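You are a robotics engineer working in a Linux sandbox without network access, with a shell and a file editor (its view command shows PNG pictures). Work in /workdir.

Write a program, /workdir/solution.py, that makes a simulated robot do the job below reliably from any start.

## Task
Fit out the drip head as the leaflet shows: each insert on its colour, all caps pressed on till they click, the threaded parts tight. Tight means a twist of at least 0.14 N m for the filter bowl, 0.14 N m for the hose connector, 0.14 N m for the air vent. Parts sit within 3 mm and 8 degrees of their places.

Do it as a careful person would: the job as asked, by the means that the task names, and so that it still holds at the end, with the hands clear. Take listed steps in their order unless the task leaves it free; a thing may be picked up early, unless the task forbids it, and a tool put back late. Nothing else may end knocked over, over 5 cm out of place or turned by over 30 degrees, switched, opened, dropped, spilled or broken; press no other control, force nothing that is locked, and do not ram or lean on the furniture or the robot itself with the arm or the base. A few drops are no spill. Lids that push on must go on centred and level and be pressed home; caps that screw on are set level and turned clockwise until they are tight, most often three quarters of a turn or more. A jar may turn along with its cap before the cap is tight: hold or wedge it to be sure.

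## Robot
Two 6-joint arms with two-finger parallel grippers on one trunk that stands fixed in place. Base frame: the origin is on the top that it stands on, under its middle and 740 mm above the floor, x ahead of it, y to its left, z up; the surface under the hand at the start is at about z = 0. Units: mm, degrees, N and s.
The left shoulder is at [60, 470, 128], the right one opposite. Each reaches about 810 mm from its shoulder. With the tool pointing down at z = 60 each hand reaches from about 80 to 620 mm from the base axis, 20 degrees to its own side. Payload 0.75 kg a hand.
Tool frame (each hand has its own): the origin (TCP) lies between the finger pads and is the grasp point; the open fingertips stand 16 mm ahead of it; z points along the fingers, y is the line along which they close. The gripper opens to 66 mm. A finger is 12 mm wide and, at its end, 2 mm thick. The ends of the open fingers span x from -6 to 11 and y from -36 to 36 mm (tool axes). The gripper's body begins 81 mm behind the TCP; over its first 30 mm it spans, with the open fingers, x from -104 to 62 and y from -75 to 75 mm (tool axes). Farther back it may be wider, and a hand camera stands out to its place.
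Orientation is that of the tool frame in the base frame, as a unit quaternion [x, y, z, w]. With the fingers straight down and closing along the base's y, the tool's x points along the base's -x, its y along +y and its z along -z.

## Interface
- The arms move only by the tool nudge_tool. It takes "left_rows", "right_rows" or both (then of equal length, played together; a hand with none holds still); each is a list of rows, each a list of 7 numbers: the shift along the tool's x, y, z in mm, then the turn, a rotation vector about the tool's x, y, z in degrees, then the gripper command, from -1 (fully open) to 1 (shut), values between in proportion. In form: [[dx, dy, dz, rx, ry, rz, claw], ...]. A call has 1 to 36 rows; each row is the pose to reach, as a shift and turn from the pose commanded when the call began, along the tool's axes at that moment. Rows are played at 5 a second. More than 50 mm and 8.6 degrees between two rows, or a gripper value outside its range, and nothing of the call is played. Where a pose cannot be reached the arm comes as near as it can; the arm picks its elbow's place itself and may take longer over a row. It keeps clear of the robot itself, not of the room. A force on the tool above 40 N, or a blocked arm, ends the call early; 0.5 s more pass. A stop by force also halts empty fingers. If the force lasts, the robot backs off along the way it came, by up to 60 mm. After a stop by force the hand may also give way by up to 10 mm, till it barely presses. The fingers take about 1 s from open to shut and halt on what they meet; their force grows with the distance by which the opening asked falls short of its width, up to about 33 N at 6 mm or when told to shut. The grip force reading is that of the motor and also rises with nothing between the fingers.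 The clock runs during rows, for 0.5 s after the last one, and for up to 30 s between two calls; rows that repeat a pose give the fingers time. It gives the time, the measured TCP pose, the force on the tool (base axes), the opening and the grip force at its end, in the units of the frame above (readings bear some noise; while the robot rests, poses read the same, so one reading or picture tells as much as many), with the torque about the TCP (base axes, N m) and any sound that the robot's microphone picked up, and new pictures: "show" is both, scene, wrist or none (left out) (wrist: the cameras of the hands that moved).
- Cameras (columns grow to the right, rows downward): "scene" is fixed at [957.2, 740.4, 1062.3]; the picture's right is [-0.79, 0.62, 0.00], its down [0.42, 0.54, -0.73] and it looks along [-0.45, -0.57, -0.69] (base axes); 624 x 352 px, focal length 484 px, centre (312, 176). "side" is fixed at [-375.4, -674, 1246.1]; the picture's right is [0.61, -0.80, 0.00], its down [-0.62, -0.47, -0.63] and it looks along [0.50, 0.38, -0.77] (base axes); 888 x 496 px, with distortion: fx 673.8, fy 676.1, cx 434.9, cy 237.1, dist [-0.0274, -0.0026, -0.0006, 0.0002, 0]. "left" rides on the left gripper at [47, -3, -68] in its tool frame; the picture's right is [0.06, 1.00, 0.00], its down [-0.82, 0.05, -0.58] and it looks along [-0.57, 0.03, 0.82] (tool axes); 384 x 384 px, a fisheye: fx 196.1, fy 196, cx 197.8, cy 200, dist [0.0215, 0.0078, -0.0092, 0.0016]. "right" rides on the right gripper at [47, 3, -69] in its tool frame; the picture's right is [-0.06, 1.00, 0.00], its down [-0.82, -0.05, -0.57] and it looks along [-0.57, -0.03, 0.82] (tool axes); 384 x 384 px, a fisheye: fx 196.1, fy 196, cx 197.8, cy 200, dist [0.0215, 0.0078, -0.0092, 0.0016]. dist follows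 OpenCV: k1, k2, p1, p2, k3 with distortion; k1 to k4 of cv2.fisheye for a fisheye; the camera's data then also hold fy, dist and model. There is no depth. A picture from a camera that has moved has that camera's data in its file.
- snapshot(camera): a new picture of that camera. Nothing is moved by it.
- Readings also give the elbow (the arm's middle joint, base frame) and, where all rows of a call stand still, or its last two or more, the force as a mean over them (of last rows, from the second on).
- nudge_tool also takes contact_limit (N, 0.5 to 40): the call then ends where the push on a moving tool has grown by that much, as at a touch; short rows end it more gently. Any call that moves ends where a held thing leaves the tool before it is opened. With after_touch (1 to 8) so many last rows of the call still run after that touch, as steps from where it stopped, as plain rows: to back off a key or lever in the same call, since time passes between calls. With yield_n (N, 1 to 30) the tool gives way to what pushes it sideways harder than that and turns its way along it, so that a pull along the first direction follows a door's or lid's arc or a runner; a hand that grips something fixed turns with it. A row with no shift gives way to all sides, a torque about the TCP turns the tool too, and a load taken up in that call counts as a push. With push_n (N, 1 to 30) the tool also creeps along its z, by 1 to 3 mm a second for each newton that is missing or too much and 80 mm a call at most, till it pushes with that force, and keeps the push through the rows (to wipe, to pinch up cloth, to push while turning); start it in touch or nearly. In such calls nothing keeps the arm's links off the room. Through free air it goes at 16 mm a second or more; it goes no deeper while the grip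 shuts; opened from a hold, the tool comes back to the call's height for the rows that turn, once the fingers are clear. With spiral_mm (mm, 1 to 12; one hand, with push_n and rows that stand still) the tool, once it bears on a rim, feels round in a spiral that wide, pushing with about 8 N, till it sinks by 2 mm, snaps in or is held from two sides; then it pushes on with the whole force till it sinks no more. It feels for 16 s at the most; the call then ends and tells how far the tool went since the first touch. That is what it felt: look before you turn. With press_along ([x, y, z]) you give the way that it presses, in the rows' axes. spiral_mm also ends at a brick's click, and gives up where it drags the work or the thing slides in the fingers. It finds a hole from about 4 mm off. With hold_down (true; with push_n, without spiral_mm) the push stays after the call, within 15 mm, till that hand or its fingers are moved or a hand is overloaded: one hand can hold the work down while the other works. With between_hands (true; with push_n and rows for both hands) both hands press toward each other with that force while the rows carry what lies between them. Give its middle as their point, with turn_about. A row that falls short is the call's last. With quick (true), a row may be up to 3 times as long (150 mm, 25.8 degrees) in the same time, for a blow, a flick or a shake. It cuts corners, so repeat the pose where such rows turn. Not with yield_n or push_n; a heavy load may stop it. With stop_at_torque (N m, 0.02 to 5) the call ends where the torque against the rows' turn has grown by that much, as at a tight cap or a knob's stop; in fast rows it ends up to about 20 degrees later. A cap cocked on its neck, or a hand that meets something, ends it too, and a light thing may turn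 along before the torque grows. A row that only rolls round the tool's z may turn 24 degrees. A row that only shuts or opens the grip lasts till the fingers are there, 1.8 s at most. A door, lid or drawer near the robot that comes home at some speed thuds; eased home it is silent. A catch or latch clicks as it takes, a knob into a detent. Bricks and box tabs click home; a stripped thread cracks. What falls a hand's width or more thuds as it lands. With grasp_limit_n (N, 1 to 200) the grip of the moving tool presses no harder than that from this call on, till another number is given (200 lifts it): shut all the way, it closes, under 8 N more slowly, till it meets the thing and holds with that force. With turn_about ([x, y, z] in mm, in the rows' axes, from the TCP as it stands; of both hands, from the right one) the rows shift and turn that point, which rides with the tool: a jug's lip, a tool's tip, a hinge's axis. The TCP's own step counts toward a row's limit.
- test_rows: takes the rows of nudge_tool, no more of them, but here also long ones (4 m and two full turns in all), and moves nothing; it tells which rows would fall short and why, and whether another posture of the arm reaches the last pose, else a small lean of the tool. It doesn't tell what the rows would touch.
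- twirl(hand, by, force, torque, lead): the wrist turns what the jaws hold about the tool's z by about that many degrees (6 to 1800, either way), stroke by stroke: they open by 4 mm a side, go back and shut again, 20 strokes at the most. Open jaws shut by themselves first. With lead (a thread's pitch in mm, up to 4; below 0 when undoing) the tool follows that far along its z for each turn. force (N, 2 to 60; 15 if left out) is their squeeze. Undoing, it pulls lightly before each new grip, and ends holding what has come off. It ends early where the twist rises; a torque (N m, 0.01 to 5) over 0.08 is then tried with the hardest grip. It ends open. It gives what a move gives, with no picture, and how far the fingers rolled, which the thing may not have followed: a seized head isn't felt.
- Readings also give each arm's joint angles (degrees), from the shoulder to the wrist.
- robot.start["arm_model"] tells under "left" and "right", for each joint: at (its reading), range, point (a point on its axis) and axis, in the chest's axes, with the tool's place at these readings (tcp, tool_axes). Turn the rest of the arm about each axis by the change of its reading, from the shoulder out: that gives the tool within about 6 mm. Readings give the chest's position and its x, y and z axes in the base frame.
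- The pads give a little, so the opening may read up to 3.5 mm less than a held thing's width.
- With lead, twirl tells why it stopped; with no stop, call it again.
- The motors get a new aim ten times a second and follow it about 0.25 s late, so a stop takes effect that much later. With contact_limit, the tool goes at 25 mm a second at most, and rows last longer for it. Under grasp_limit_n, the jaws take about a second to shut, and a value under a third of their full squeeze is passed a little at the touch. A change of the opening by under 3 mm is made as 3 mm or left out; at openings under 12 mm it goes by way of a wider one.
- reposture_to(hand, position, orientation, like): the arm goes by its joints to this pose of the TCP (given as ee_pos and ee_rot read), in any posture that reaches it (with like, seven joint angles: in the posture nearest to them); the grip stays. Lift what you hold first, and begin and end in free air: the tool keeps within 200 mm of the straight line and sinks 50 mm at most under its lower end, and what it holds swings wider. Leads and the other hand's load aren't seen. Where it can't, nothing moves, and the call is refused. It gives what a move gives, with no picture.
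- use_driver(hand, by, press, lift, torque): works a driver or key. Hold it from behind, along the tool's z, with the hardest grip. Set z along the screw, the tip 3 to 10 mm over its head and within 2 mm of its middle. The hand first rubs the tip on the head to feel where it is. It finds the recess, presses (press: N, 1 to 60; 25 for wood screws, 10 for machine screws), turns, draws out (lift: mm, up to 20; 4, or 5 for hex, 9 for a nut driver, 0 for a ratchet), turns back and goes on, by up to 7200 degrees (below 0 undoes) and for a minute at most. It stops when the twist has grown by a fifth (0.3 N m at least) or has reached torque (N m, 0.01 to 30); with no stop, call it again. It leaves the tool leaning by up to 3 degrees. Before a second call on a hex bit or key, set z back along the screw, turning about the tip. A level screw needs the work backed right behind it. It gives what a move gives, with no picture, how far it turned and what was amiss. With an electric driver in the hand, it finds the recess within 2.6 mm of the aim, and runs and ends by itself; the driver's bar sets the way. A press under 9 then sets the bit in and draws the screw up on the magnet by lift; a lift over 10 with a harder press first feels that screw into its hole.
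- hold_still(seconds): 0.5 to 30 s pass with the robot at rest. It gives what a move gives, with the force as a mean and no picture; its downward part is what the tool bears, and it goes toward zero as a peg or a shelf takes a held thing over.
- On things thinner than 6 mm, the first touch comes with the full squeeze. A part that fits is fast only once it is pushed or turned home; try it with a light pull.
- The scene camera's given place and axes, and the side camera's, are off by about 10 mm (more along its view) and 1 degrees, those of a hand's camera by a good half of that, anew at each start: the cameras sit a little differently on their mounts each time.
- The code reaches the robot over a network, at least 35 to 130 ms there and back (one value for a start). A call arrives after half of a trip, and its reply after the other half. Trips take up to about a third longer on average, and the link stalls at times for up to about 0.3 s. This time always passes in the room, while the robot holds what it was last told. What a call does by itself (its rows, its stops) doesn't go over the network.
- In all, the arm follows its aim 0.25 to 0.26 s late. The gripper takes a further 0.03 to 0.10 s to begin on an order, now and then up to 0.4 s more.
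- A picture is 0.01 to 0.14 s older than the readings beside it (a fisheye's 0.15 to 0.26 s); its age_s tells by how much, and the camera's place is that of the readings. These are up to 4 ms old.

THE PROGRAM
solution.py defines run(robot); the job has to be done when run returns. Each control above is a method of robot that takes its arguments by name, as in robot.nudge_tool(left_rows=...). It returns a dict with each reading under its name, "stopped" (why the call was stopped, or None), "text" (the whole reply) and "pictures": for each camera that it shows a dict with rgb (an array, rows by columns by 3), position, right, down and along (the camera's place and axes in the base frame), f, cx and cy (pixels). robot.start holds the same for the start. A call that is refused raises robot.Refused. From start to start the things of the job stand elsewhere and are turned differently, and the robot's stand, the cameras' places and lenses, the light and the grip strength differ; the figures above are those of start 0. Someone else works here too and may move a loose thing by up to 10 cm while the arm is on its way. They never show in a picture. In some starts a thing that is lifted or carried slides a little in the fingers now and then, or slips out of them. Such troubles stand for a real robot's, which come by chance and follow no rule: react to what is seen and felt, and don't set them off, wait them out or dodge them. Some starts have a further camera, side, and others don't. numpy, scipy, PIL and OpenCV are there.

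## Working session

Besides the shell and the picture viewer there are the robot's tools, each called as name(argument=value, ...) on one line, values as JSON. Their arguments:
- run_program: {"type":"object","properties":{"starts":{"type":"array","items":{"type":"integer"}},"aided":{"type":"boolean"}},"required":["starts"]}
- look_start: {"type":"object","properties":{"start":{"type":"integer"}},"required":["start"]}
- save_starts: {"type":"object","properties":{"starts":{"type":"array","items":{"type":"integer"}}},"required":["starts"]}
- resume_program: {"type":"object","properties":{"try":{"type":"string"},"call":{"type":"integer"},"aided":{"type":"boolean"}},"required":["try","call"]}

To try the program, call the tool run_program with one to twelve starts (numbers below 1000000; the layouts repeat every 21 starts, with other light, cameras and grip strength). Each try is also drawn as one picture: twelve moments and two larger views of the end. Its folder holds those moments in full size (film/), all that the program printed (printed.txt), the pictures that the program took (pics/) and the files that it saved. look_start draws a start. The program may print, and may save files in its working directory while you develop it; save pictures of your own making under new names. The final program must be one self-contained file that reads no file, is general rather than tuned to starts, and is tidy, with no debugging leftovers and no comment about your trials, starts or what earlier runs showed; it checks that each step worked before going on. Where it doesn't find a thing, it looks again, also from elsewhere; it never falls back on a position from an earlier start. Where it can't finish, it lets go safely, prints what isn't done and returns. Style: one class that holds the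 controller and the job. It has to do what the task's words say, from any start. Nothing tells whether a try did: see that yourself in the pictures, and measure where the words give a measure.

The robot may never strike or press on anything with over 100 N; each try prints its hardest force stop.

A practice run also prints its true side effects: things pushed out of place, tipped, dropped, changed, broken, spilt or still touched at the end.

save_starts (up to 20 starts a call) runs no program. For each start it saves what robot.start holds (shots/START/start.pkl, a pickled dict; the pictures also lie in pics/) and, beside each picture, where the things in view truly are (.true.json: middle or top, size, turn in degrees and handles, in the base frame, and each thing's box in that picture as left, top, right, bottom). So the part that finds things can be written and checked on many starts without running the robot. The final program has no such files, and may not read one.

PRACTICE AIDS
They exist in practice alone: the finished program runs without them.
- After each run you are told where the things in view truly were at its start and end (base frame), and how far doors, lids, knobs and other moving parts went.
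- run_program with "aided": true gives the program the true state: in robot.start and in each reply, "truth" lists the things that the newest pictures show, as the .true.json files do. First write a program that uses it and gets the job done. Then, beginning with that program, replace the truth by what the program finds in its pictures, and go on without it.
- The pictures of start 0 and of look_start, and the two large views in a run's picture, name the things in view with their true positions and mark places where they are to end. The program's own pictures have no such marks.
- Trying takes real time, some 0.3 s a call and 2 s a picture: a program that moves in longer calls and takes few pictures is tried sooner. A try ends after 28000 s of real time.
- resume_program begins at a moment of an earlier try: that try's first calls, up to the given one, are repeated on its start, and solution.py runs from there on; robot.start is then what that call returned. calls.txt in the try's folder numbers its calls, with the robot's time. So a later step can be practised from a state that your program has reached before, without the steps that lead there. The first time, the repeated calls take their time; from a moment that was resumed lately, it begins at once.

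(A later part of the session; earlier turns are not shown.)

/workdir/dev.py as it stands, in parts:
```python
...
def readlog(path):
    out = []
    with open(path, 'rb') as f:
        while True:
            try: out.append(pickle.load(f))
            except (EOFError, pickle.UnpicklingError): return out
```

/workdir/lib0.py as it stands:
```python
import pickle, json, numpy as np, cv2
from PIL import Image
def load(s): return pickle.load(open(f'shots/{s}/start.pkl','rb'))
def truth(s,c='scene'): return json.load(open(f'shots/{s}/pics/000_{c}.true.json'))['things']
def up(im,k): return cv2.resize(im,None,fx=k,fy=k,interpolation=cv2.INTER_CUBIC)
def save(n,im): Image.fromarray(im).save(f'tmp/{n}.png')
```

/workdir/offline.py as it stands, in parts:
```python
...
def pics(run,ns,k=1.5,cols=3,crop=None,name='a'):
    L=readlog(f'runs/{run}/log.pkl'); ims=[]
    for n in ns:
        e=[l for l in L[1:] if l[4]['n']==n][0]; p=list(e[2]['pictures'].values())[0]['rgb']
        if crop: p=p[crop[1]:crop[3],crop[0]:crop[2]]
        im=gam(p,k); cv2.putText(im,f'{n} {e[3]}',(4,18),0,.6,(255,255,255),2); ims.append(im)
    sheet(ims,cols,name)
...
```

```bash
cd /workdir && cat src/d_survey.py src/e_parts.py
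```

```text
    # ------------------------------------------------------------------ finding the head

    def overlook(self, hand, point, distance, swing=0.0, pitch=0.0):
        """The tool pose whose camera has this point in the middle of its free field."""
        axes = hand_axes(bearing(hand, point) + swing, pitch)
        return pose(np.asarray(point, float) - distance * axes[:, 2] - axes @ self.arms[hand].given_mount[:3, 3], axes)

    def park(self, hand):
        goal = pose((300, np.sign(SHOULDER[hand][1]) * 440, 230), hand_axes(0))
        if np.linalg.norm((self.tool(hand) - goal)[:3, 3]) > 40:
            self.travel(hand, goal)

    def find_head(self):
        """Looks over the table till the head is found, first roughly and then by its edges."""
        for hand, x, y in (("right", 320, -110), ("left", 320, 90), ("right", 300, -260), ("left", 300, 260),
                           ("right", 200, -110), ("left", 200, 110)):
            point, swing = (x, y, 39), -bearing(hand, (x, y)) / 2
            for distance in (230, 200, 180):
                view = self.look_at(hand, point, distance, swing)
                self.head = view and self.spot_head(view)
                if self.head is None:
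                    break
                centred = np.linalg.norm(self.head[:2, 3] - point[:2]) < 50
                sighting = self.sight_head(view, rough=True) if centred else None
                if sighting:
                    self.sightings.append(sighting)
                    self.calibrate()
                    return
                point = carry(self.head, (0, 0, 39))
        raise self.Setback("the drip head was not found")

    def reachable_overlook(self, hand, point, distance, swing=0.0, pitch=0.0):
        """The same, with less swing and more pitch as far as the reach calls for it."""
        goals = [self.overlook(hand, point, distance, swing * share, pitch + more)
                 for share, mores in ((1, (0, 6, 12)), (0.6, (6, 12, 20)), (0.3, (12, 20, 28)), (0, (20, 28, 36, 44))) for more in mores]
        return next((goal for goal in goals if joint_margin(hand, goal) > 8), None)

    def look_at(self, hand, point, distance, swing=0.0, pitch=0.0):
        """The view of a point from above; None if this hand can't get there safely."""
        goal = self.reachable_overlook(hand, point, distance, swing, pitch)
        if goal is None or self.clearance(goal[None], FULL_OPENING)[0] < 10:
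            return None
        self.park(HANDS[hand == "left"])
        return self.travel(hand, goal, FULL_OPENING, look=True)

    def calibrate_arm(self, hand):
        """Sights the head from several postures."""
        side = np.sign(SHOULDER[hand][1])
        for y, distance, swing, pitch in ((10, 200, 30, 0), (40, 150, 60, 0), (0, 150, 85, 10), (30, 170, 10, 25),
                                          (50, 140, -15, 0), (30, 160, -55, 5), (60, 190, 30, -8)):
            point = carry(self.head, (0, side * y + 20 * (side > 0), 39))
            view = self.look_at(hand, point, distance, side * swing, pitch)
            if view:
                self.measure_mount(view)
                self.learn_from(view)
        if sum(s.hand == hand for s in self.sightings) < 4:
            raise self.Setback(f"the {hand} hand could not be calibrated on the drip head")

    def learn_from(self, view):
        known = sum(s.hand == view.hand for s in self.sightings)
        sighting = self.sight_head(view, rough=known < 3)
        if sighting is None and known < 3 and (spotted := self.spot_head(view)) is not None:
            sighting = self.sight_head(view, rough=True, head=spotted)
        if sighting:
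            self.sightings.append(sighting)
            self.calibrate()

    # ------------------------------------------------------------------ finding the parts

    def head_masks(self, view):
        """The pixels of the head's coloured rings and fitted parts, and those of the whole head."""
        rings, whole = np.zeros((2, *view.free.shape), np.uint8)
        for k, (x, y, radius, z0, z1, colour) in enumerate(self.head_solids()):
            rim = outline(view, self.head @ pose((x, y, 0)), [(radius, z0, z1, colour)])
            paint(whole if colour in ("grey", "thread") else rings, rim)
        for corners in HEAD_BOXES:
            paint(whole, hull(view, carry(self.head, np.stack(np.meshgrid(*np.transpose(corners)), -1).reshape(-1, 3))))
        return grown(rings, 3), grown(rings | whole, 4)

    def floor_at(self, spot):
        """The height of what lies under this spot: the head's body, its board or the table."""
        local = carry(np.linalg.inv(self.head), (spot[0], spot[1], 0))[:2]
        return next((high[2] for low, high in (HEAD_BOXES[0], BOARD) if np.all((local > low[:2]) & (local < high[:2]))), 0.0)

    def survey(self, hand, turned=0):
        """Looks over this hand's side of the table and round the head."""
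        side = np.sign(SHOULDER[hand][1])
        points = [SHOULDER[hand] * (1, 1, 0) + reach * axis_turn(2, -side * (angle + turned))[:, 0] for angle, reach in
                  ((28, 450), (4, 450), (2, 290), (4, 165), (50, 160), (92, 200), (86, 400), (64, 420), (55, 290), (28, 300))]
        points += [carry(self.head, (105, y, 0)) for y in ((-110, 0) if side < 0 else (220, 100))]
        for point in points:
            view = self.look_at(hand, point, 240 - turned, side * turned)
            if view:
                self.take_stock(view)

    def take_stock(self, view):
        """Adds what a view shows to the list of loose parts and to the map; gives the parts that it showed."""
        rings, head = self.head_masks(view)
        eye, shown = view.camera[:3, 3], []
        for seen in self.spot_parts(view, rings, head):
            gaps = [np.linalg.norm((middle(seen) - middle(part))[:2]) / (1 if part.kind == seen.kind else 0.6)
                    for part in self.parts]
            weight = seen.score ** 2 * (200 / seen.distance) ** 2 * ((eye - middle(seen))[2] / seen.distance) ** 2
            if gaps and min(gaps) < 22:
                part = self.parts[int(np.argmin(gaps))]
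            else:
                part = Record(kind=seen.kind, votes=0.0, quality=0.0, failures=0)
                self.parts.append(part)
            if part.kind != seen.kind:
                part.votes -= weight
                if part.votes > 0:
                    continue
                part.kind, part.votes, part.quality = seen.kind, 0.0, 0.0
            part.votes = min(part.votes + weight, 1.5)
            if weight > 0.7 * part.quality:
                part.pose, part.quality = seen.pose, weight
            shown.append(part)
        plain = (view.free > 0) & ~head
        for part in self.parts:
            area = paint(np.zeros(head.shape, np.uint8), outline(view, part.pose, SHAPES[part.kind])) > 0
            ray = middle(part) - eye
            if (not any(part is other for other in shown) and angle_between(ray, -UP) < 45 and area.any()
                    and plain[grown(area, 3)].all() and view.tints["wood"][area].mean() > 0.8):
                part.votes -= 0.6 * (200 / np.linalg.norm(ray)) ** 2
        self.parts = [part for part in self.parts if part.votes > 0]
        self.map_walls(view)
        return shown

    def map_walls(self, view):
        """Takes all that is not the table's top for a wall: a leaning one ahead, like the leaflet, an upright one beside."""
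        points = np.dstack([self.cells, np.zeros(MAP_SIZE)])
        wood = cv2.erode((view.tints["wood"] * view.free).astype(np.float32), np.ones((3, 3), np.uint8))
        self.wood_seen |= ((sample(wood, project(view.lens, carry(np.linalg.inv(view.camera), points))) > 0.9)
                           & (angle_between(points - view.camera[:3, 3], -UP) < 58))

    def raise_walls(self):
        cells = self.cells
        local = carry(np.linalg.inv(self.head), np.dstack([cells, np.zeros(MAP_SIZE)]))[..., :2]
        table = self.wood_seen | np.all((local > np.subtract(BOARD[0][:2], 10)) & (local < np.add(BOARD[1][:2], 10)), -1)
        for x, y, radius in ([(*c[:2], c[2] + 35) for c in STANDS]
                             + [(*middle(p)[:2], GRIPS[p.kind][1] / 2 + 10) for p in self.parts if p.votes > 0.3]):
            table |= np.hypot(cells[..., 0] - x, cells[..., 1] - y) < radius
        table = cv2.morphologyEx(table.astype(np.uint8), cv2.MORPH_OPEN, np.ones((7, 7), np.uint8))
        labels = cv2.connectedComponents(table, connectivity=4)[1]
        table = labels == labels[tuple(((self.head[:2, 3] - MAP_CORNER) / MAP_CELL).astype(int))]
        wall = cv2.morphologyEx((~table & (cells[..., 0] > 60)).astype(np.uint8), cv2.MORPH_OPEN, np.ones((13, 13), np.uint8))
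        inside, outside = (cv2.distanceTransform(m, cv2.DIST_L2, 5) * MAP_CELL for m in (wall, 1 - wall))
        self.walls = outside - inside
        self.table = table

    def spot_parts(self, view, rings, head):
        """The loose parts that this view shows, each with the resting pose that best explains its patch of colour."""
        hidden, found = grown(view.free == 0, 1), []
        for tint, kinds in KINDS_BY_TINT.items():
            mask = view.tints[tint] & (view.free > 0) & ~(head | grown(view.tints["blue"], 2) if tint == "grey" else rings)
            mask = cv2.morphologyEx(mask.astype(np.uint8), cv2.MORPH_OPEN, np.ones((3, 3), np.uint8))
            for contour in cv2.findContours(mask, cv2.RETR_EXTERNAL, cv2.CHAIN_APPROX_NONE)[0]:
                patch = cv2.drawContours(np.zeros_like(mask), [contour], 0, 1, -1) > 0
                if not 20 < patch.sum() < 30000 or (patch & hidden).any():
                    continue
                around = grown(patch, 6) & ~grown(patch, 3) & ~head & ~hidden
                if around.any() and view.tints["wood"][around].mean() < 0.45:
                    continue
                if tint == "grey":
                    dark = np.percentile(view.image[..., 1][patch], 40) < 0.72 * np.median(view.image[..., 1][grown(patch, 9) & ~patch])
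                    kinds = ("blank", "bowl") if dark else ("cap",)
                part = self.explain(view, patch, kinds)
                if part and part.score > 0.5:
                    found.append(part)
        return found

    def explain(self, view, patch, kinds):
        """The part and resting pose whose outline overlaps the patch best."""
        centre, area, best = np.argwhere(patch).mean(0)[::-1], patch.sum(), None
        rough = on_level(view, centre, 15)
        if np.linalg.norm(rough - view.camera[:3, 3]) > 450 or angle_between(rough - view.camera[:3, 3], -UP) > 52:
            return None
        for kind in kinds:
            for tip, heading in [(0, 0)] + [(90, heading) for heading in range(0, 180, 15)]:
                shape, spot = SHAPES[kind] if tip else TINTED.get(kind, SHAPES[kind]), rough
                for _ in range(3):
                    body = resting(kind, spot, self.floor_at(spot), tip, heading)
                    tinted = carry(body, (0, 0, (shape[0][1] + shape[-1][2]) / 2))
                    spot = spot + on_level(view, centre, tinted[2]) - tinted
                drawn = paint(np.zeros(patch.shape, np.uint8), outline(view, body, shape)) > 0
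                common = np.count_nonzero(drawn & patch)
                score = common / (np.count_nonzero(drawn) + area - common) - 0.08 * (tip > 0)
                if best is None or score > best.score:
                    best = Record(kind=kind, pose=body, score=score, distance=np.linalg.norm(spot - view.camera[:3, 3]))
        return best

    def sight_part(self, view, kind, body, spread, reaches=(4, 3, 2, 2), axes=None):
        """Fits a part's edges in the picture, from a pose in the base frame; None if they are not there.

        The spread is how far that pose may be off, along and about the given axes (the part's own if none).
        """
        solids = placed(SHAPES[kind])

        def edges(body, reach):
            eye = np.linalg.inv(body)[:3, 3]
            points, tangents, _ = edge_points(eye, solids, spacing=1.3)
            pixels, normals = image_normals(view.lens, body, points, tangents)
            distance = np.linalg.norm(points - eye, axis=1)
            contrasts = np.subtract(*(sample(view.image, pixels + s * (reach + 0.5) * normals) for s in (1, -1)))
            keep = ((cast(eye, unit(points - eye), solids)[0] > distance - 2.5) & (sample(view.free, pixels) > 0.99)
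                    & (np.abs(np.sum(unit(points - eye) * tangents, 1)) < 0.985))
            return points[keep], pixels[keep], normals[keep], contrasts[keep]

        pivot = pose((0, 0, GRIPS[kind][0]), np.eye(3) if axes is None else body[:3, :3].T @ axes)
        fit = track(view, np.linalg.inv(view.camera) @ body, edges, spread, reaches, pivot)
        fit.pose = view.camera @ fit.pose
        return fit if fit.count >= 20 and fit.share > 0.4 else None
```

```bash
cd /workdir && cat src/f_plan.py dev.py offline.py build.sh solution.py
```

```text
    # ------------------------------------------------------------------ planning

    def clearance(self, tools, opening, ignored=None, carried=None):
        """For each tool pose, the room between the hand (with what it carries) and the nearest obstacle."""
        points, room = hand_points(opening)
        if carried is not None:
            points, room = np.vstack([points, carried[:3, 3]]), np.r_[room, GRIPS[ignored.kind][1] / 2]
        points = np.einsum("nij,pj->npi", tools[:, :3, :3], points) + tools[:, None, :3, 3]
        solids = list(STANDS)
        for part in self.parts:
            if part is not ignored:
                length, radius = SHAPES[part.kind][-1][2], max(c[0] for c in SHAPES[part.kind])
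                if abs(part.pose[2, 2]) > 0.7:
                    solids.append((*middle(part)[:2], radius, 0, middle(part)[2] + length / 2 + 8 * (part.kind == "cap")))
                else:
                    solids += [(x, y, radius + 1, 0, z + radius) for x, y, z in carry(part.pose, np.outer((0.1, 0.5, 0.9), length * UP))]
        gaps = [points[..., 2] + 5 * (room == 0)]
        if self.head is not None:
            solids += [(*carry(self.head, (x, y, 0))[:2], radius, 0, z1) for x, y, radius, _, z1, _ in self.head_solids()]
            local = carry(np.linalg.inv(self.head), points)
            for low, high in (*HEAD_BOXES, BOARD):
                beyond = np.maximum(np.subtract((*low[:2], -99), local), local - high)
                gaps.append(np.linalg.norm(np.maximum(beyond, 0), axis=-1) + np.minimum(beyond.max(-1), 0))
        if self.walls is not None:
            cells = np.clip((points[..., :2] - MAP_CORNER) / MAP_CELL, 0, np.subtract(MAP_SIZE, 1))
            lean = np.radians(np.where(np.abs(points[..., 1]) < SHOULDER["left"][1], 25, 0))
            gaps.append(sample(self.walls, cells[..., ::-1]) * np.cos(lean) + points[..., 2] * np.sin(lean) - 5)
        low, high = points.min((0, 1)), points.max((0, 1))
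        for x, y, radius, _, top in solids:
            if np.all(np.maximum(low - (x, y, top), (x, y, 0) - high) < (radius + 60, radius + 60, 60)):
                beside, above = np.hypot(points[..., 0] - x, points[..., 1] - y) - radius, points[..., 2] - top
                gaps.append(np.where((beside > 0) & (above > 0), np.hypot(beside, above), np.maximum(beside, above)))
        return (np.min(gaps, 0) - room).min(1)

    def best_tool(self, hand, part, bodies, hold, opening, rise=50):
        """The cost and pose of the best tool that has the part, at one of these poses, in this hold."""
        tools = np.concatenate([spun(body, np.arange(0, 360, 10.0)) for body in bodies]) @ np.linalg.inv(hold)
        tools = tools[(np.abs(tools[:, 2, 1]) < 0.2) & (tools[:, 2, 2] < -0.5)]
        margin = np.minimum(joint_margin(hand, tools), joint_margin(hand, shifted(tools, rise * UP)))
        tools, margin = tools[margin > 5], margin[margin > 5]
        if not len(tools):
            return np.inf, None
        joints, room = inverse(hand, tools), self.clearance(tools, opening, part)
        cost = (np.where(room < 1, np.inf, 0.25 * np.maximum(8 - room, 0) ** 2) + 0.01 * np.maximum(25 - margin, 0) ** 2
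                + np.abs(joints[:, 5]) / 120 + np.abs(joints[:, 3]) / 40
                + 1.5 * part.failures * self.chance.random(len(tools)))
        return cost.min(), tools[cost.argmin()]

    def plan_move(self, part, start, goal, slants, hands=HANDS):
        """The best hand, hold and tool poses to take a part from one pose to an upright one; None if there is none."""
        bodies, width, best = [start], GRIPS[part.kind][1], None
        if part.kind in (*INSERTS, "screen") and abs(start[2, 2]) < 0.7:
            bodies.append(start @ pose(SHAPES[part.kind][-1][2] * UP, axis_turn(1, 180)))
        for hand in hands:
            for slant in slants:
                hold = nominal_hold(part.kind, slant)
                placing, place = self.best_tool(hand, part, [goal], hold, width + 7, 55)
                for spare, extra in ((16, 0), (9, 2)) if placing < np.inf else ():
                    picking, pick = self.best_tool(hand, part, bodies, hold, width + spare)
                    cost = picking + placing + extra + abs(slant) / 12
                    if cost < (best.cost if best else np.inf):
                        best = Record(cost=cost, hand=hand, hold=hold, pick=pick, place=place, goal=goal,
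                                      opening=min(width + spare, FULL_OPENING))
                    if picking < 2:
                        break
        return best

    def plan(self, part, seat):
        """The move that takes a part to its seat or, where no hand can do that, to a free spot from which one can."""
        level = (0,) if part.kind in THREADED else (0, 12, 24, -12)
        upright = part.pose[2, 2] > 0.7
        direct = self.plan_move(part, part.pose, seat, level) if upright else None
        if direct and direct.cost < 12:
            return direct
        options = [direct] if direct else []
        for spot in self.free_spots(part, seat):
            rest = resting(part.kind, spot)
            first = self.plan_move(part, part.pose, rest, (0, 15, 30, 42, -15, -30) if upright else (45, -45, 52, -38))
            second = first and self.plan_move(part, rest, seat, level)
            if second:
                first.cost += second.cost + 6
                options.append(first)
            if len(options) > 3:
                break
        if not options:
            raise self.Setback(f"there is no safe way to move the {part.kind} part")
        return min(options, key=lambda move: move.cost)

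    def free_spots(self, part, seat, count=14):
        """Roomy spots on the table, the handiest first."""
        taken = ~self.table
        local = carry(np.linalg.inv(self.head), np.dstack([self.cells, np.zeros(MAP_SIZE)]))[..., :2]
        taken |= np.all((local > BOARD[0][:2]) & (local < BOARD[1][:2]), -1)
        for x, y, radius in [c[:3] for c in STANDS] + [(*middle(p)[:2], 20) for p in self.parts if p is not part]:
            taken |= np.hypot(self.cells[..., 0] - x, self.cells[..., 1] - y) < radius
        room = cv2.distanceTransform((~taken).astype(np.uint8), cv2.DIST_L2, 5) * MAP_CELL
        detour = sum(np.linalg.norm(self.cells - end[:2], axis=-1) for end in (middle(part), seat[:3, 3]))
        merit, spots = np.where(room > 40, np.minimum(room, 80) - detour / 12, -np.inf), []
        while len(spots) < count and merit.max() > -np.inf:
            spots.append(self.cells[np.unravel_index(merit.argmax(), MAP_SIZE)])
            merit[np.linalg.norm(self.cells - spots[-1], axis=-1) < 60] = -np.inf
        return spots
"""Development harness: logs all calls, saves checkpoints."""
import pickle, time, os, traceback, copy
import numpy as np
np.set_printoptions(precision=2, suppress=True, linewidth=200)
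def make(Base):
    class Dev(Base):
        def __init__(s, robot, resume=None):
            s.log = [('start', {}, robot.start, '')]; s.tag = ''; s.n = 0; s.known = {}
            super().__init__(robot)
            if resume:
                d = pickle.load(open(resume, 'rb')); s.__dict__.update(d); s.reading = robot.start
            s.truth = robot.start.get('truth'); s.t0 = time.time(); s.lf = open('log.pkl', 'wb'); pickle.dump(s.log[0], s.lf)
        def call(s, name, **k):
            r = super().call(name, **k); s.n += 1
            if 'truth' in r: s.truth = r['truth']
            st = {h: dict(offsets=a.offsets, mount=a.mount, local=a.local) for h, a in s.arms.items()}
            st['head'] = s.head; st['n'] = s.n
            pickle.dump((name, k, r, s.tag, st), s.lf); s.lf.flush()
            return r
        def checkpoint(s, name=''):
            d = {k: v for k, v in s.__dict__.items() if k not in ('robot', 'log', 'lf', 'reading')}
            pickle.dump(d, open(f'state_{s.n}.pkl', 'wb')); s.say('checkpoint', s.n, name)
        def say(s, *a):
            with open('dev.txt', 'a') as f: print(f"[{s.n} t{s.reading['clock']:.0f}]", *a, file=f)
    return Dev
def readlog(path):
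    out = []
    with open(path, 'rb') as f:
        while True:
            try: out.append(pickle.load(f))
            except (EOFError, pickle.UnpicklingError): return out
import os; os.environ['OPENBLAS_NUM_THREADS']='1'
import pickle,time
from core import *
from lib0 import save,up,load,truth
np.set_printoptions(precision=2,suppress=True,linewidth=200)
def job(start): return DripHeadJob(Record(start=start))
def viewof(j,h,r):
    if 'left_ee_pos' in r: j.reading=r
    return j.view(h,r)
def gam(im,k=2): return up((255*(np.clip(im,0,255)/255)**.75).astype(np.uint8),k)
def dots(v,px,k=2,col=(0,255,0)):
    for p in px: cv2.circle(v,tuple(((p+.5)*k-.5).round().astype(int)),1,col,-1)
from dev import readlog
def pics(run,ns,k=1.5,cols=3,crop=None,name='a'):
    L=readlog(f'runs/{run}/log.pkl'); ims=[]
    for n in ns:
        e=[l for l in L[1:] if l[4]['n']==n][0]; p=list(e[2]['pictures'].values())[0]['rgb']
        if crop: p=p[crop[1]:crop[3],crop[0]:crop[2]]
        im=gam(p,k); cv2.putText(im,f'{n} {e[3]}',(4,18),0,.6,(255,255,255),2); ims.append(im)
    sheet(ims,cols,name)
def sheet(ims,cols,name='a'):
    ims=ims+[0*ims[0]]*(-len(ims)%cols)
    save(name,np.vstack([np.hstack(ims[i:i+cols]) for i in range(0,len(ims),cols)]))
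def plot(series,title='',size=(420,320)):
    W,H=size; im=np.full((H,W,3),255,np.uint8)
    X=np.concatenate([np.asarray(s[0],float) for s in series]);Y=np.concatenate([np.asarray(s[1],float) for s in series])
    x0,x1,y0,y1=X.min(),X.max()+1e-9,Y.min(),Y.max()+1e-9
    f=lambda x,y:(int(45+(x-x0)/(x1-x0)*(W-60)),int(H-25-(y-y0)/(y1-y0)*(H-50)))
    for t in np.linspace(0,1,5):
        x,y=x0+t*(x1-x0),y0+t*(y1-y0)
        cv2.line(im,f(x,y0),f(x,y1),(225,)*3); cv2.line(im,f(x0,y),f(x1,y),(225,)*3)
        cv2.putText(im,f'{x:.3g}',(f(x,y0)[0]-14,H-8),0,.38,(0,0,0)); cv2.putText(im,f'{y:.3g}',(2,f(x0,y)[1]+4),0,.38,(0,0,0))
    for s,c in zip(series,[(220,0,0),(0,0,220),(0,150,0),(200,120,0),(150,0,150),(0,150,150)]*3):
        P=[f(x,y) for x,y in zip(*s)]
        for a,b in zip(P,P[1:]): cv2.line(im,a,b,c,1,cv2.LINE_AA)
        for a in P: cv2.circle(im,a,2,c,-1)
    cv2.putText(im,title,(50,15),0,.5,(0,0,0)); return im
import glob
def restore(run,n=None):
    L=readlog(f'runs/{run}/log.pkl'); j=job(L[0][2])
    f=sorted(glob.glob(f'runs/{run}/state_*.pkl'),key=lambda s:int(s.split('_')[-1][:-4]))
    d=pickle.load(open(f[-1] if n is None else f'runs/{run}/state_{n}.pkl','rb'))
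    for k in ('head','sightings'): setattr(j,k,d[k])
    for h in HANDS: j.arms[h].__dict__.update({k:v for k,v in d['arms'][h].__dict__.items() if k in('offsets','mount','finger_fits')})
    return j,L
def views(j,L,tag=None,ns=None):
    out=[]
    for l in L[1:]:
        if (tag is None or l[3]==tag) and (ns is None or l[4]['n'] in ns) and l[2].get('pictures'):
            for h in l[2]['pictures']:
                if h in HANDS: v=viewof(j,h,l[2]); v.n=l[4]['n']; v.truth=l[2].get('truth'); out.append(v)
    return out
def pix(v,P): return project(v.lens,carry(np.linalg.inv(v.camera),P))
def closeup(v,P,size=70,px=280):
    """Perspective crop around a point, world-up at the top."""
    d=unit(P-v.camera[:3,3]); r=unit(np.cross(d,UP)); u=np.cross(r,d); g=np.linspace(-size/2,size/2,px)
    G=P+g[None,:,None]*r-g[:,None,None]*u
    return gam(cv2.remap(v.lens['rgb'],pix(v,G).astype(np.float32),None,cv2.INTER_CUBIC),1),G
#!/bin/sh
cd /workdir; cat src/[a-y]_*.py > core.py
import sys; sys.path.insert(0,'/workdir')
from core import *
import dev, traceback
class J(dev.make(DripHeadJob)): pass
def run(robot):
    s=J(robot); T=robot.start['truth']
    try:
        for h in HANDS: s.measure_mount(s.view(h,robot.start))
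        s.tag='cal'; h=s.find_head(); s.say('head',unstep(s.head))
        for h in ('left','right'):
            s.calibrate_arm(h); a=s.arms[h]; s.say(h,'offs',a.offsets,(a.mount-a.given_mount)[:3,3],'head',unstep(s.head),[(x.count,round(float(x.share),2)) for x in s.sightings if x.hand==h])
        s.checkpoint('cal')
        s.tag='survey'
        for h in ('right','left'):
            side=np.sign(SHOULDER[h][1]); s.park(HANDS[h=='left'])
            for b,r in ((60,440),(38,450),(15,450),(-8,440),(-10,270),(0,160),(25,290),(45,160),(60,290),(90,200),(85,340),(80,430)):
                p=SHOULDER[h]*(1,1,0)+r*axis_turn(2,-side*b)[:,0]
                s.travel(h,s.reachable_overlook(h,p,240,0),look=True)
        s.park('left'); s.checkpoint('survey')
    except Exception: s.say(traceback.format_exc())
```

```bash
cd /workdir && ls runs runs/005_start1 && cat runs/005_start1/dev.txt | head -80 && python -c "
from offline import *
L=readlog('runs/005_start1/log.pkl')
print([(l[4]['n'],l[3]) for l in L[1:] if l[2].get('pictures')])
print(L[0][2]['truth'][:3])
"
```

```text
runs:
003_start0
004_start1
004_start13
004_start8
005_start1
005_start8
006_start8
007_start0
007_start10
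007_start11
007_start13
007_start15
007_start19
007_start20
007_start23
007_start6
007_start9

runs/005_start1:
calls.txt
dev.txt
film
film.png
log.pkl
pics
printed.txt
solution.py
state_18.pkl
state_57.pkl
[2 t6] head [328.39 -68.61   0.     0.     0.    -2.93]
[10 t32] left offs [-0.95  0.22 -0.07  1.43 -2.21 -3.68] [-6.18  0.56  7.4 ] head [331.04 -71.97   0.     0.     0.    -0.62] [(541, np.float64(0.79)), (546, np.float64(0.76)), (481, np.float64(0.68)), (470, np.float64(0.78)), (463, np.float64(0.81)), (464, np.float64(0.82)), (560, np.float64(0.76))]
[18 t55] right offs [-0.38  0.45 -0.33 -0.69  1.46 -2.51] [ 1.12  0.19 -4.31] head [329.6  -72.76   0.     0.     0.    -0.68] [(623, np.float64(0.81)), (710, np.float64(0.84)), (481, np.float64(0.84)), (503, np.float64(0.86)), (539, np.float64(0.81)), (546, np.float64(0.79)), (623, np.float64(0.77)), (627, np.float64(0.83))]
[18 t55] checkpoint 18 cal
[18 t55] ===== red flow insert (-28, 25, 'red') 0
[19 t59] hover pos [135.86 -84.45  84.86] ('err', array([-0.73,  2.61,  1.86]), array([ 0.03, -1.1 , -0.27])) F [1.7, 3.5, 6.5] w 33.9 0.0 {}
[20 t60] down pos [137.17 -87.51  37.99] ('err', array([ 0.58, -0.46, -0.01]), array([-0.02, -0.24, -0.11])) F [0.0, 4.4, 6.3] w 33.9 0.1 {}
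[21 t61] settle pos [136.76 -88.57  35.51] ('err', array([ 0.17, -1.51, -2.49]), array([-0.37,  0.08,  0.33])) F [-3.3, -13.4, 0.1] w 33.9 0.1 {}
[22 t62] settle pos [136.31 -87.83  35.95] ('err', array([-0.28, -0.77, -2.05]), array([-0.23,  0.23,  0.12])) F [-2.0, -2.3, -7.3] w 33.9 0.1 {}
[23 t63] grip pos [136.15 -87.15  36.39] ('err', array([-0.44, -0.09, -1.61]), array([-0.12,  0.29,  0.07])) F [-1.0, -1.7, -0.6] w 10.5 31.6 {}
[24 t65] lift pos [136.49 -88.41  95.7 ]  F [-0.5, -0.9, -10.2] w 10.5 31.9 {}
[24 t65]    truth {'name': 'red flow insert', 'centre': [137.0, -91.0, 76.0], 'size': [12.0, 12.0, 34.0], 'yaw': 170.0, 'tilt': 0, 'foot_top_z': [59.0, 94.0]}
[25 t68] over pos [304.32 -43.72 117.6 ] ('err', array([0.94, 1.1 , 3.6 ]), array([ 0.49, -0.15, -0.09])) F [1.3, 4.1, 6.3] w 10.5 32.0 {}
[25 t68]    local [-0.51 -0.18 -0.34  0.09 -0.07  0.07] (407, np.float64(0.8156312625250501))
[26 t69] near pos [304.07 -44.18 101.15] ('err', array([ 0.68,  0.64, -0.85]), array([ 0.06,  0.1 , -0.4 ])) F [2.9, 3.3, 6.1] w 10.5 32.2 {}
[27 t70] settle pos [303.74 -46.1   99.1 ] ('err', array([ 0.36, -1.28, -2.9 ]), array([-0.39,  0.13, -0.05])) F [9.4, 13.9, 2.3] w 10.5 31.6 {}
[28 t71] settle pos [303.38 -45.37  99.61] ('err', array([-0.  , -0.54, -2.39]), array([-0.2 ,  0.25, -0.1 ])) F [-2.4, -3.6, -6.9] w 10.5 32.0 {}
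[28 t71]    truth {'name': 'red flow insert', 'centre': [302.0, -46.0, 81.0], 'size': [12.0, 12.0, 34.0], 'yaw': 152.0, 'tilt': 0, 'foot_top_z': [63.0, 98.0]} seat [301.89 -47.43  64.  ]
[29 t74] push pos [306.67 -39.67  91.81] ('err', array([  3.29,   5.16, -10.19]), array([ 2.14, -1.1 , -0.11])) F [7.0, 12.6, 14.8] w 10.5 32.3 {}
[29 t74]    truth {'name': 'red flow insert', 'centre': [305.0, -39.0, 73.0], 'size': [12.0, 12.0, 34.0], 'yaw': 152.0, 'tilt': 2, 'foot_top_z': [56.0, 90.0]}
[30 t75] open pos [306.22 -39.78  88.7 ] ('err', array([  2.84,   5.04, -13.3 ]), array([ 1.92, -0.87,  0.06])) F [0.1, -1.4, 3.8] w 24.6 0.0 {}
[31 t77] up pos [301.83 -47.05 122.94]  F [-3.6, -5.9, -7.5] w 24.6 0.0 {}
[31 t77]    truth {'name': 'red flow insert', 'centre': [306.0, -39.0, 73.0], 'size': [12.0, 12.0, 34.0], 'yaw': 152.0, 'tilt': 0, 'foot_top_z': [56.0, 90.0]}
[31 t77] ===== blue flow insert (-28, -25, 'blue') 15
[32 t80] hover pos [ 382.34 -219.86   84.  ] ('err', array([-1.29, -0.58,  0.67]), array([-0.06,  0.46,  0.36])) F [1.3, 1.9, 6.3] w 33.6 0.0 {}
[33 t81] down pos [ 382.58 -220.25   37.98] ('err', array([-1.05, -0.97, -0.35]), array([-0.02,  0.36, -0.05])) F [1.3, 3.5, 5.8] w 33.6 0.2 {}
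[34 t82] settle pos [ 384.6  -219.25   37.57] ('err', array([ 0.97,  0.03, -0.76]), array([ 0.28, -0.29,  0.07])) F [0.5, -0.1, 4.5] w 33.6 0.0 {}
[35 t83] settle pos [ 384.47 -219.63   37.48] ('err', array([ 0.84, -0.34, -0.85]), array([ 0.18, -0.24,  0.03])) F [-8.1, -7.0, -0.3] w 33.6 0.0 {}
[36 t84] grip pos [ 384.89 -219.11   37.99] ('err', array([ 1.26,  0.17, -0.34]), array([ 0.09, -0.44, -0.47])) F [-3.3, -4.2, 0.9] w 10.5 32.1 {}
[37 t86] lift pos [ 380.53 -219.61   93.53]  F [0.4, -1.7, -9.6] w 10.5 31.7 {}
[37 t86]    truth {'name': 'blue flow insert', 'centre': [379.0, -219.0, 73.0], 'size': [12.0, 12.0, 34.0], 'yaw': -105.0, 'tilt': 1, 'foot_top_z': [55.0, 90.0]}
[38 t89] over pos [ 300.96 -100.75  114.34] ('err', array([-0.08, -2.93,  0.01]), array([-0.11, -0.65,  0.31])) F [2.2, 2.0, 6.3] w 10.5 31.2 {}
[38 t89]    local [ 0.07  0.26  0.41  0.09 -0.04 -0.01] (281, np.float64(0.7095959595959596))
[39 t90] near pos [299.29 -98.31  98.15] ('err', array([-1.76, -0.5 , -4.18]), array([-0.13,  0.23, -0.13])) F [1.5, 2.0, 6.5] w 10.5 31.8 {}
[40 t91] settle pos [299.03 -98.7   98.46] ('err', array([-2.02, -0.89, -3.88]), array([-0.32,  0.32, -0.04])) F [0.6, 1.8, -3.9] w 10.5 32.0 {}
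[41 t92] settle pos [301.05 -97.1  102.1 ] ('err', array([ 0.01,  0.71, -0.24]), array([-0.21, -0.08,  0.08])) F [-2.3, -2.1, -8.2] w 10.5 31.7 {}
[41 t92]    truth {'name': 'blue flow insert', 'centre': [300.0, -98.0, 82.0], 'size': [12.0, 12.0, 34.0], 'yaw': -85.0, 'tilt': 1, 'foot_top_z': [65.0, 99.0]} seat [301.3  -97.42  64.  ]
[42 t95] push pos [304.96 -91.02  93.26] ('err', array([ 3.91,  6.79, -9.08]), array([ 2.14, -1.59,  0.08])) F [0.3, 1.0, 8.5] w 10.5 32.2 {}
[42 t95]    truth {'name': 'blue flow insert', 'centre': [305.0, -92.0, 73.0], 'size': [12.0, 12.0, 34.0], 'yaw': -86.0, 'tilt': 1, 'foot_top_z': [56.0, 90.0]}
[43 t97] open pos [304.35 -91.99  89.43] ('err', array([  3.3 ,   5.83, -12.9 ]), array([ 1.75, -1.09,  0.04])) F [-0.2, 1.1, 3.8] w 24.6 0.1 {}
[44 t98] up pos [299.82 -99.37 118.27]  F [-0.2, 0.1, -8.6] w 24.6 0.1 {}
[44 t98]    truth {'name': 'blue flow insert', 'centre': [181.0, -189.0, 6.0], 'size': [12.0, 12.0, 34.0], 'yaw': 49.0, 'tilt': 90, 'foot_top_z': [-2.0, 14.0]}
[44 t98] ===== yellow flow insert (28, -75, 'yellow') 0
[45 t101] hover pos [229.61  36.94  86.53] ('err', array([-0.35,  0.1 ,  3.53]), array([-0.09, -0.48,  0.02])) F [-1.0, -2.8, 3.4] w 33.6 0.1 {}
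[46 t103] down pos [228.49  36.89  37.35] ('err', array([-1.47,  0.05, -0.65]), array([-0.28, -0.1 ,  0.1 ])) F [1.4, 4.5, 6.1] w 33.6 0.0 {}
[47 t104] settle pos [229.46  37.14  36.42] ('err', array([-0.49,  0.29, -1.58]), array([-0.1 ,  0.15,  0.13])) F [-0.2, -0.3, -1.2] w 33.6 0.2 {}
[48 t104] settle pos [231.19  36.42  35.91] ('err', array([ 1.24, -0.43, -2.09]), array([-0.1 ,  0.15, -0.07])) F [5.0, 15.9, 0.7] w 33.6 0.1 {}
[49 t106] grip pos [230.99  35.84  34.9 ] ('err', array([ 1.04, -1.01, -3.1 ]), array([-0.19,  0.18, -0.27])) F [6.1, 18.0, 0.7] w 10.5 32.2 {}
[50 t108] lift pos [231.71  35.84  92.06]  F [-0.4, -2.8, -8.4] w 10.5 32.2 {}
[50 t108]    truth {'name': 'yellow flow insert', 'centre': [231.0, 33.0, 73.0], 'size': [12.0, 12.0, 34.0], 'yaw': -11.0, 'tilt': 1, 'foot_top_z': [56.0, 90.0]}
[51 t111] over pos [ 357.7  -144.88  119.  ] ('err', array([-1.04,  1.  ,  5.  ]), array([1.47, 0.17, 0.12])) F [1.9, 2.5, 6.9] w 10.5 32.0 {}
[51 t111]    local [ 0.01  0.15 -0.13 -0.06 -0.03  0.08] (259, np.float64(0.7421203438395415))
[52 t112] near pos [ 359.01 -147.42   99.92] ('err', array([ 0.27, -1.55, -2.08]), array([ 0.2 ,  0.29, -0.28])) F [2.9, 1.3, 7.4] w 10.5 31.7 {}
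[53 t113] settle pos [ 358.59 -147.42   98.88] ('err', array([-0.15, -1.55, -3.12]), array([-0.4 ,  0.08, -0.1 ])) F [-6.8, -9.2, -1.1] w 10.5 32.1 {}
[54 t114] settle pos [ 358.13 -146.78   99.38] ('err', array([-0.61, -0.91, -2.62]), array([-0.4 ,  0.08,  0.1 ])) F [-1.7, -1.5, -7.8] w 10.5 32.2 {}
[54 t114]    truth {'name': 'yellow flow insert', 'centre': [356.0, -147.0, 80.0], 'size': [12.0, 12.0, 34.0], 'yaw': -35.0, 'tilt': 1, 'foot_top_z': [63.0, 97.0]} seat [ 356.71 -148.08   64.  ]
[55 t117] push pos [ 362.21 -141.16   92.1 ] ('err', array([ 3.47,  4.71, -9.9 ]), array([ 1.59, -1.75,  0.31])) F [4.9, 2.9, 11.2] w 10.5 32.5 {}
[55 t117]    truth {'name': 'yellow flow insert', 'centre': [361.0, -142.0, 73.0], 'size': [12.0, 12.0, 34.0], 'yaw': -34.0, 'tilt': 2, 'foot_top_z': [56.0, 90.0]}
[56 t119] open pos [ 361.41 -142.03   89.53] ('err', array([  2.67,   3.84, -12.47]), array([ 1.29, -1.48,  0.42])) F [2.6, 1.8, 5.0] w 24.6 0.1 {}
[57 t120] up pos [ 355.65 -147.39  116.14]  F [-0.5, -0.4, -9.2] w 24.6 0.1 {}
[57 t120]    truth {'name': 'yellow flow insert', 'centre': [338.0, -248.0, 6.0], 'size': [12.0, 12.0, 34.0], 'yaw': 170.0, 'tilt': 90, 'foot_top_z': [-2.0, 15.0]}
[57 t120] checkpoint 57 ins
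[57 t120] ===== clear outlet cap (-28, 25, 'red') 0
[58 t123] hover pos [ 212.79 -131.5    85.89] ('err', array([-0.45,  2.77,  3.89]), array([ 0.81, -0.77, -0.1 ])) F [-0.2, 3.4, 6.3] w 47.7 0.0 {}
[59 t125] down pos [ 215.04 -133.59   37.59] ('err', array([1.8 , 0.68, 0.59]), array([-0.09, -0.07,  0.09])) F [0.7, 3.0, 6.1] w 47.7 0.0 {}
[60 t125] settle pos [ 214.55 -135.34   35.02] ('err', array([ 1.3 , -1.07, -1.98]), array([-0.12, -0.14, -0.35])) F [6.2, 11.9, -0.9] w 47.7 0.1 {}
[61 t126] settle pos [ 213.04 -135.03   35.01] ('err', array([-0.21, -0.76, -1.99]), array([-0.11,  0.12, -0.13])) F [0.9, -0.8, -8.1] w 47.7 0.0 {}
[62 t128] grip pos [ 212.59 -134.47   36.3 ] ('err', array([-0.66, -0.2 , -0.7 ]), array([ 0.07,  0.04, -0.03])) F [1.9, 1.9, -0.7] w 25.8 31.6 {}
[63 t130] lift pos [ 213.19 -135.47   96.68]  F [-1.1, -0.2, -9.5] w 25.8 31.9 {}
[63 t130]    truth {'name': 'clear outlet cap', 'centre': [213.0, -138.0, 81.0], 'size': [27.0, 27.0, 42.0], 'yaw': 1.0, 'tilt': 0, 'foot_top_z': [60.0, 103.0]}
[64 t132] over pos [304.58 -42.85 132.73] ('err', array([1.19, 1.97, 1.73]), array([ 0.1 , -0.24,  0.24])) F [1.4, 2.8, 6.8] w 25.8 31.4 {}
[64 t132]    local [-0.46 -0.15 -0.09  0.16  0.02  0.07] (472, np.float64(0.7340590979782271))
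[65 t133] near pos [303.04 -45.18 115.98] ('err', array([-0.34, -0.36, -3.02]), array([-0.1 ,  0.22,  0.09])) F [2.9, 5.7, 6.1] w 25.8 31.8 {}
[66 t134] settle pos [303.19 -44.91 120.11] ('err', array([-0.19, -0.09,  1.11]), array([-0.19,  0.27, -0.1 ])) F [-6.1, -11.4, -5.8] w 25.8 32.1 {}
[67 t135] settle pos [303.81 -44.53 117.53] ('err', array([ 0.43,  0.3 , -1.47]), array([ 0.02,  0.04, -0.09])) F [7.9, 14.7, 3.3] w 25.8 31.8 {}
[67 t135]    truth {'name': 'clear outlet cap', 'centre': [303.0, -46.0, 103.0], 'size': [27.0, 27.0, 42.0], 'yaw': -5.0, 'tilt': 2, 'foot_top_z': [82.0, 125.0]} seat [301.89 -47.43  82.  ]
[68 t138] push pos [308.16 -37.68  96.84] ('err', array([  4.77,   7.14, -22.16]), array([ 3.53, -2.09, -0.09])) F [4.2, 7.3, 24.2] w 25.8 31.8 {}
[68 t138]    truth {'name': 'clear outlet cap', 'centre': [307.0, -38.0, 82.0], 'size': [27.0, 27.0, 42.0], 'yaw': -5.0, 'tilt': 4, 'foot_top_z': [60.0, 105.0]}
[69 t140] open pos [305.19 -42.18  75.7 ] ('err', array([  1.8 ,   2.64, -43.3 ]), array([ 1.23, -0.67, -0.12])) F [0.4, 3.1, 5.2] w 39.9 0.2 {}
[70 t142] up pos [304.2  -44.54 135.17]  F [-0.2, -1.7, -8.6] w 39.9 0.1 {}
[(2, 'cal'), (4, 'cal'), (5, 'cal'), (6, 'cal'), (7, 'cal'), (8, 'cal'), (9, 'cal'), (10, 'cal'), (12, 'cal'), (13, 'cal'), (14, 'cal'), (15, 'cal'), (16, 'cal'), (17, 'cal'), (18, 'cal'), (19, 'hover'), (22, 'down'), (23, 'grip'), (24, 'lift'), (25, 'over'), (28, 'over'), (29, 'push'), (30, 'open'), (31, 'up'), (32, 'hover'), (35, 'down'), (36, 'grip'), (37, 'lift'), (38, 'over'), (41, 'over'), (42, 'push'), (43, 'open'), (44, 'up'), (45, 'hover'), (48, 'down'), (49, 'grip'), (50, 'lift'), (51, 'over'), (54, 'over'), (55, 'push'), (56, 'open'), (57, 'up'), (58, 'hover'), (61, 'down'), (62, 'grip'), (63, 'lift'), (64, 'over'), (67, 'over'),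 (68, 'push'), (69, 'open'), (70, 'up'), (71, 'hover'), (74, 'down'), (75, 'grip'), (76, 'lift'), (77, 'over'), (80, 'over'), (81, 'push'), (82, 'open'), (83, 'up'), (84, 'hover'), (87, 'down'), (88, 'grip'), (89, 'lift'), (90, 'over'), (93, 'over'), (94, 'push'), (95, 'open'), (96, 'up')]
[{'name': 'red flow insert', 'centre': [136.0, -90.0, 17.0], 'size': [12.0, 12.0, 34.0], 'yaw': 170.0, 'tilt': 0, 'foot_top_z': [0.0, 34.0]}, {'name': 'blue flow insert', 'centre': [384.0, -219.0, 17.0], 'size': [12.0, 12.0, 34.0], 'yaw': -105.0, 'tilt': 0, 'foot_top_z': [0.0, 34.0]}, {'name': 'yellow flow insert', 'centre': [266.0, -438.0, 17.0], 'size': [12.0, 12.0, 34.0], 'yaw': 170.0, 'tilt': 0, 'foot_top_z': [0.0, 34.0]}]
```

View /workdir/start0/pics/000_side.png

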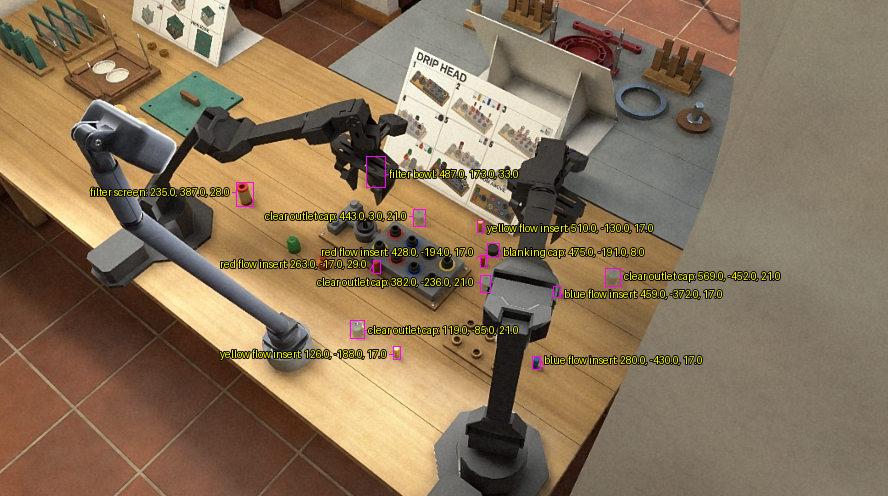

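```bash
cd /workdir && python -c "
from offline import *
pics('005_start1',[19,22,23,24,25,28,58,61,62,63,64,67],k=1.2,cols=4)
"
```

```text
(no output)
```

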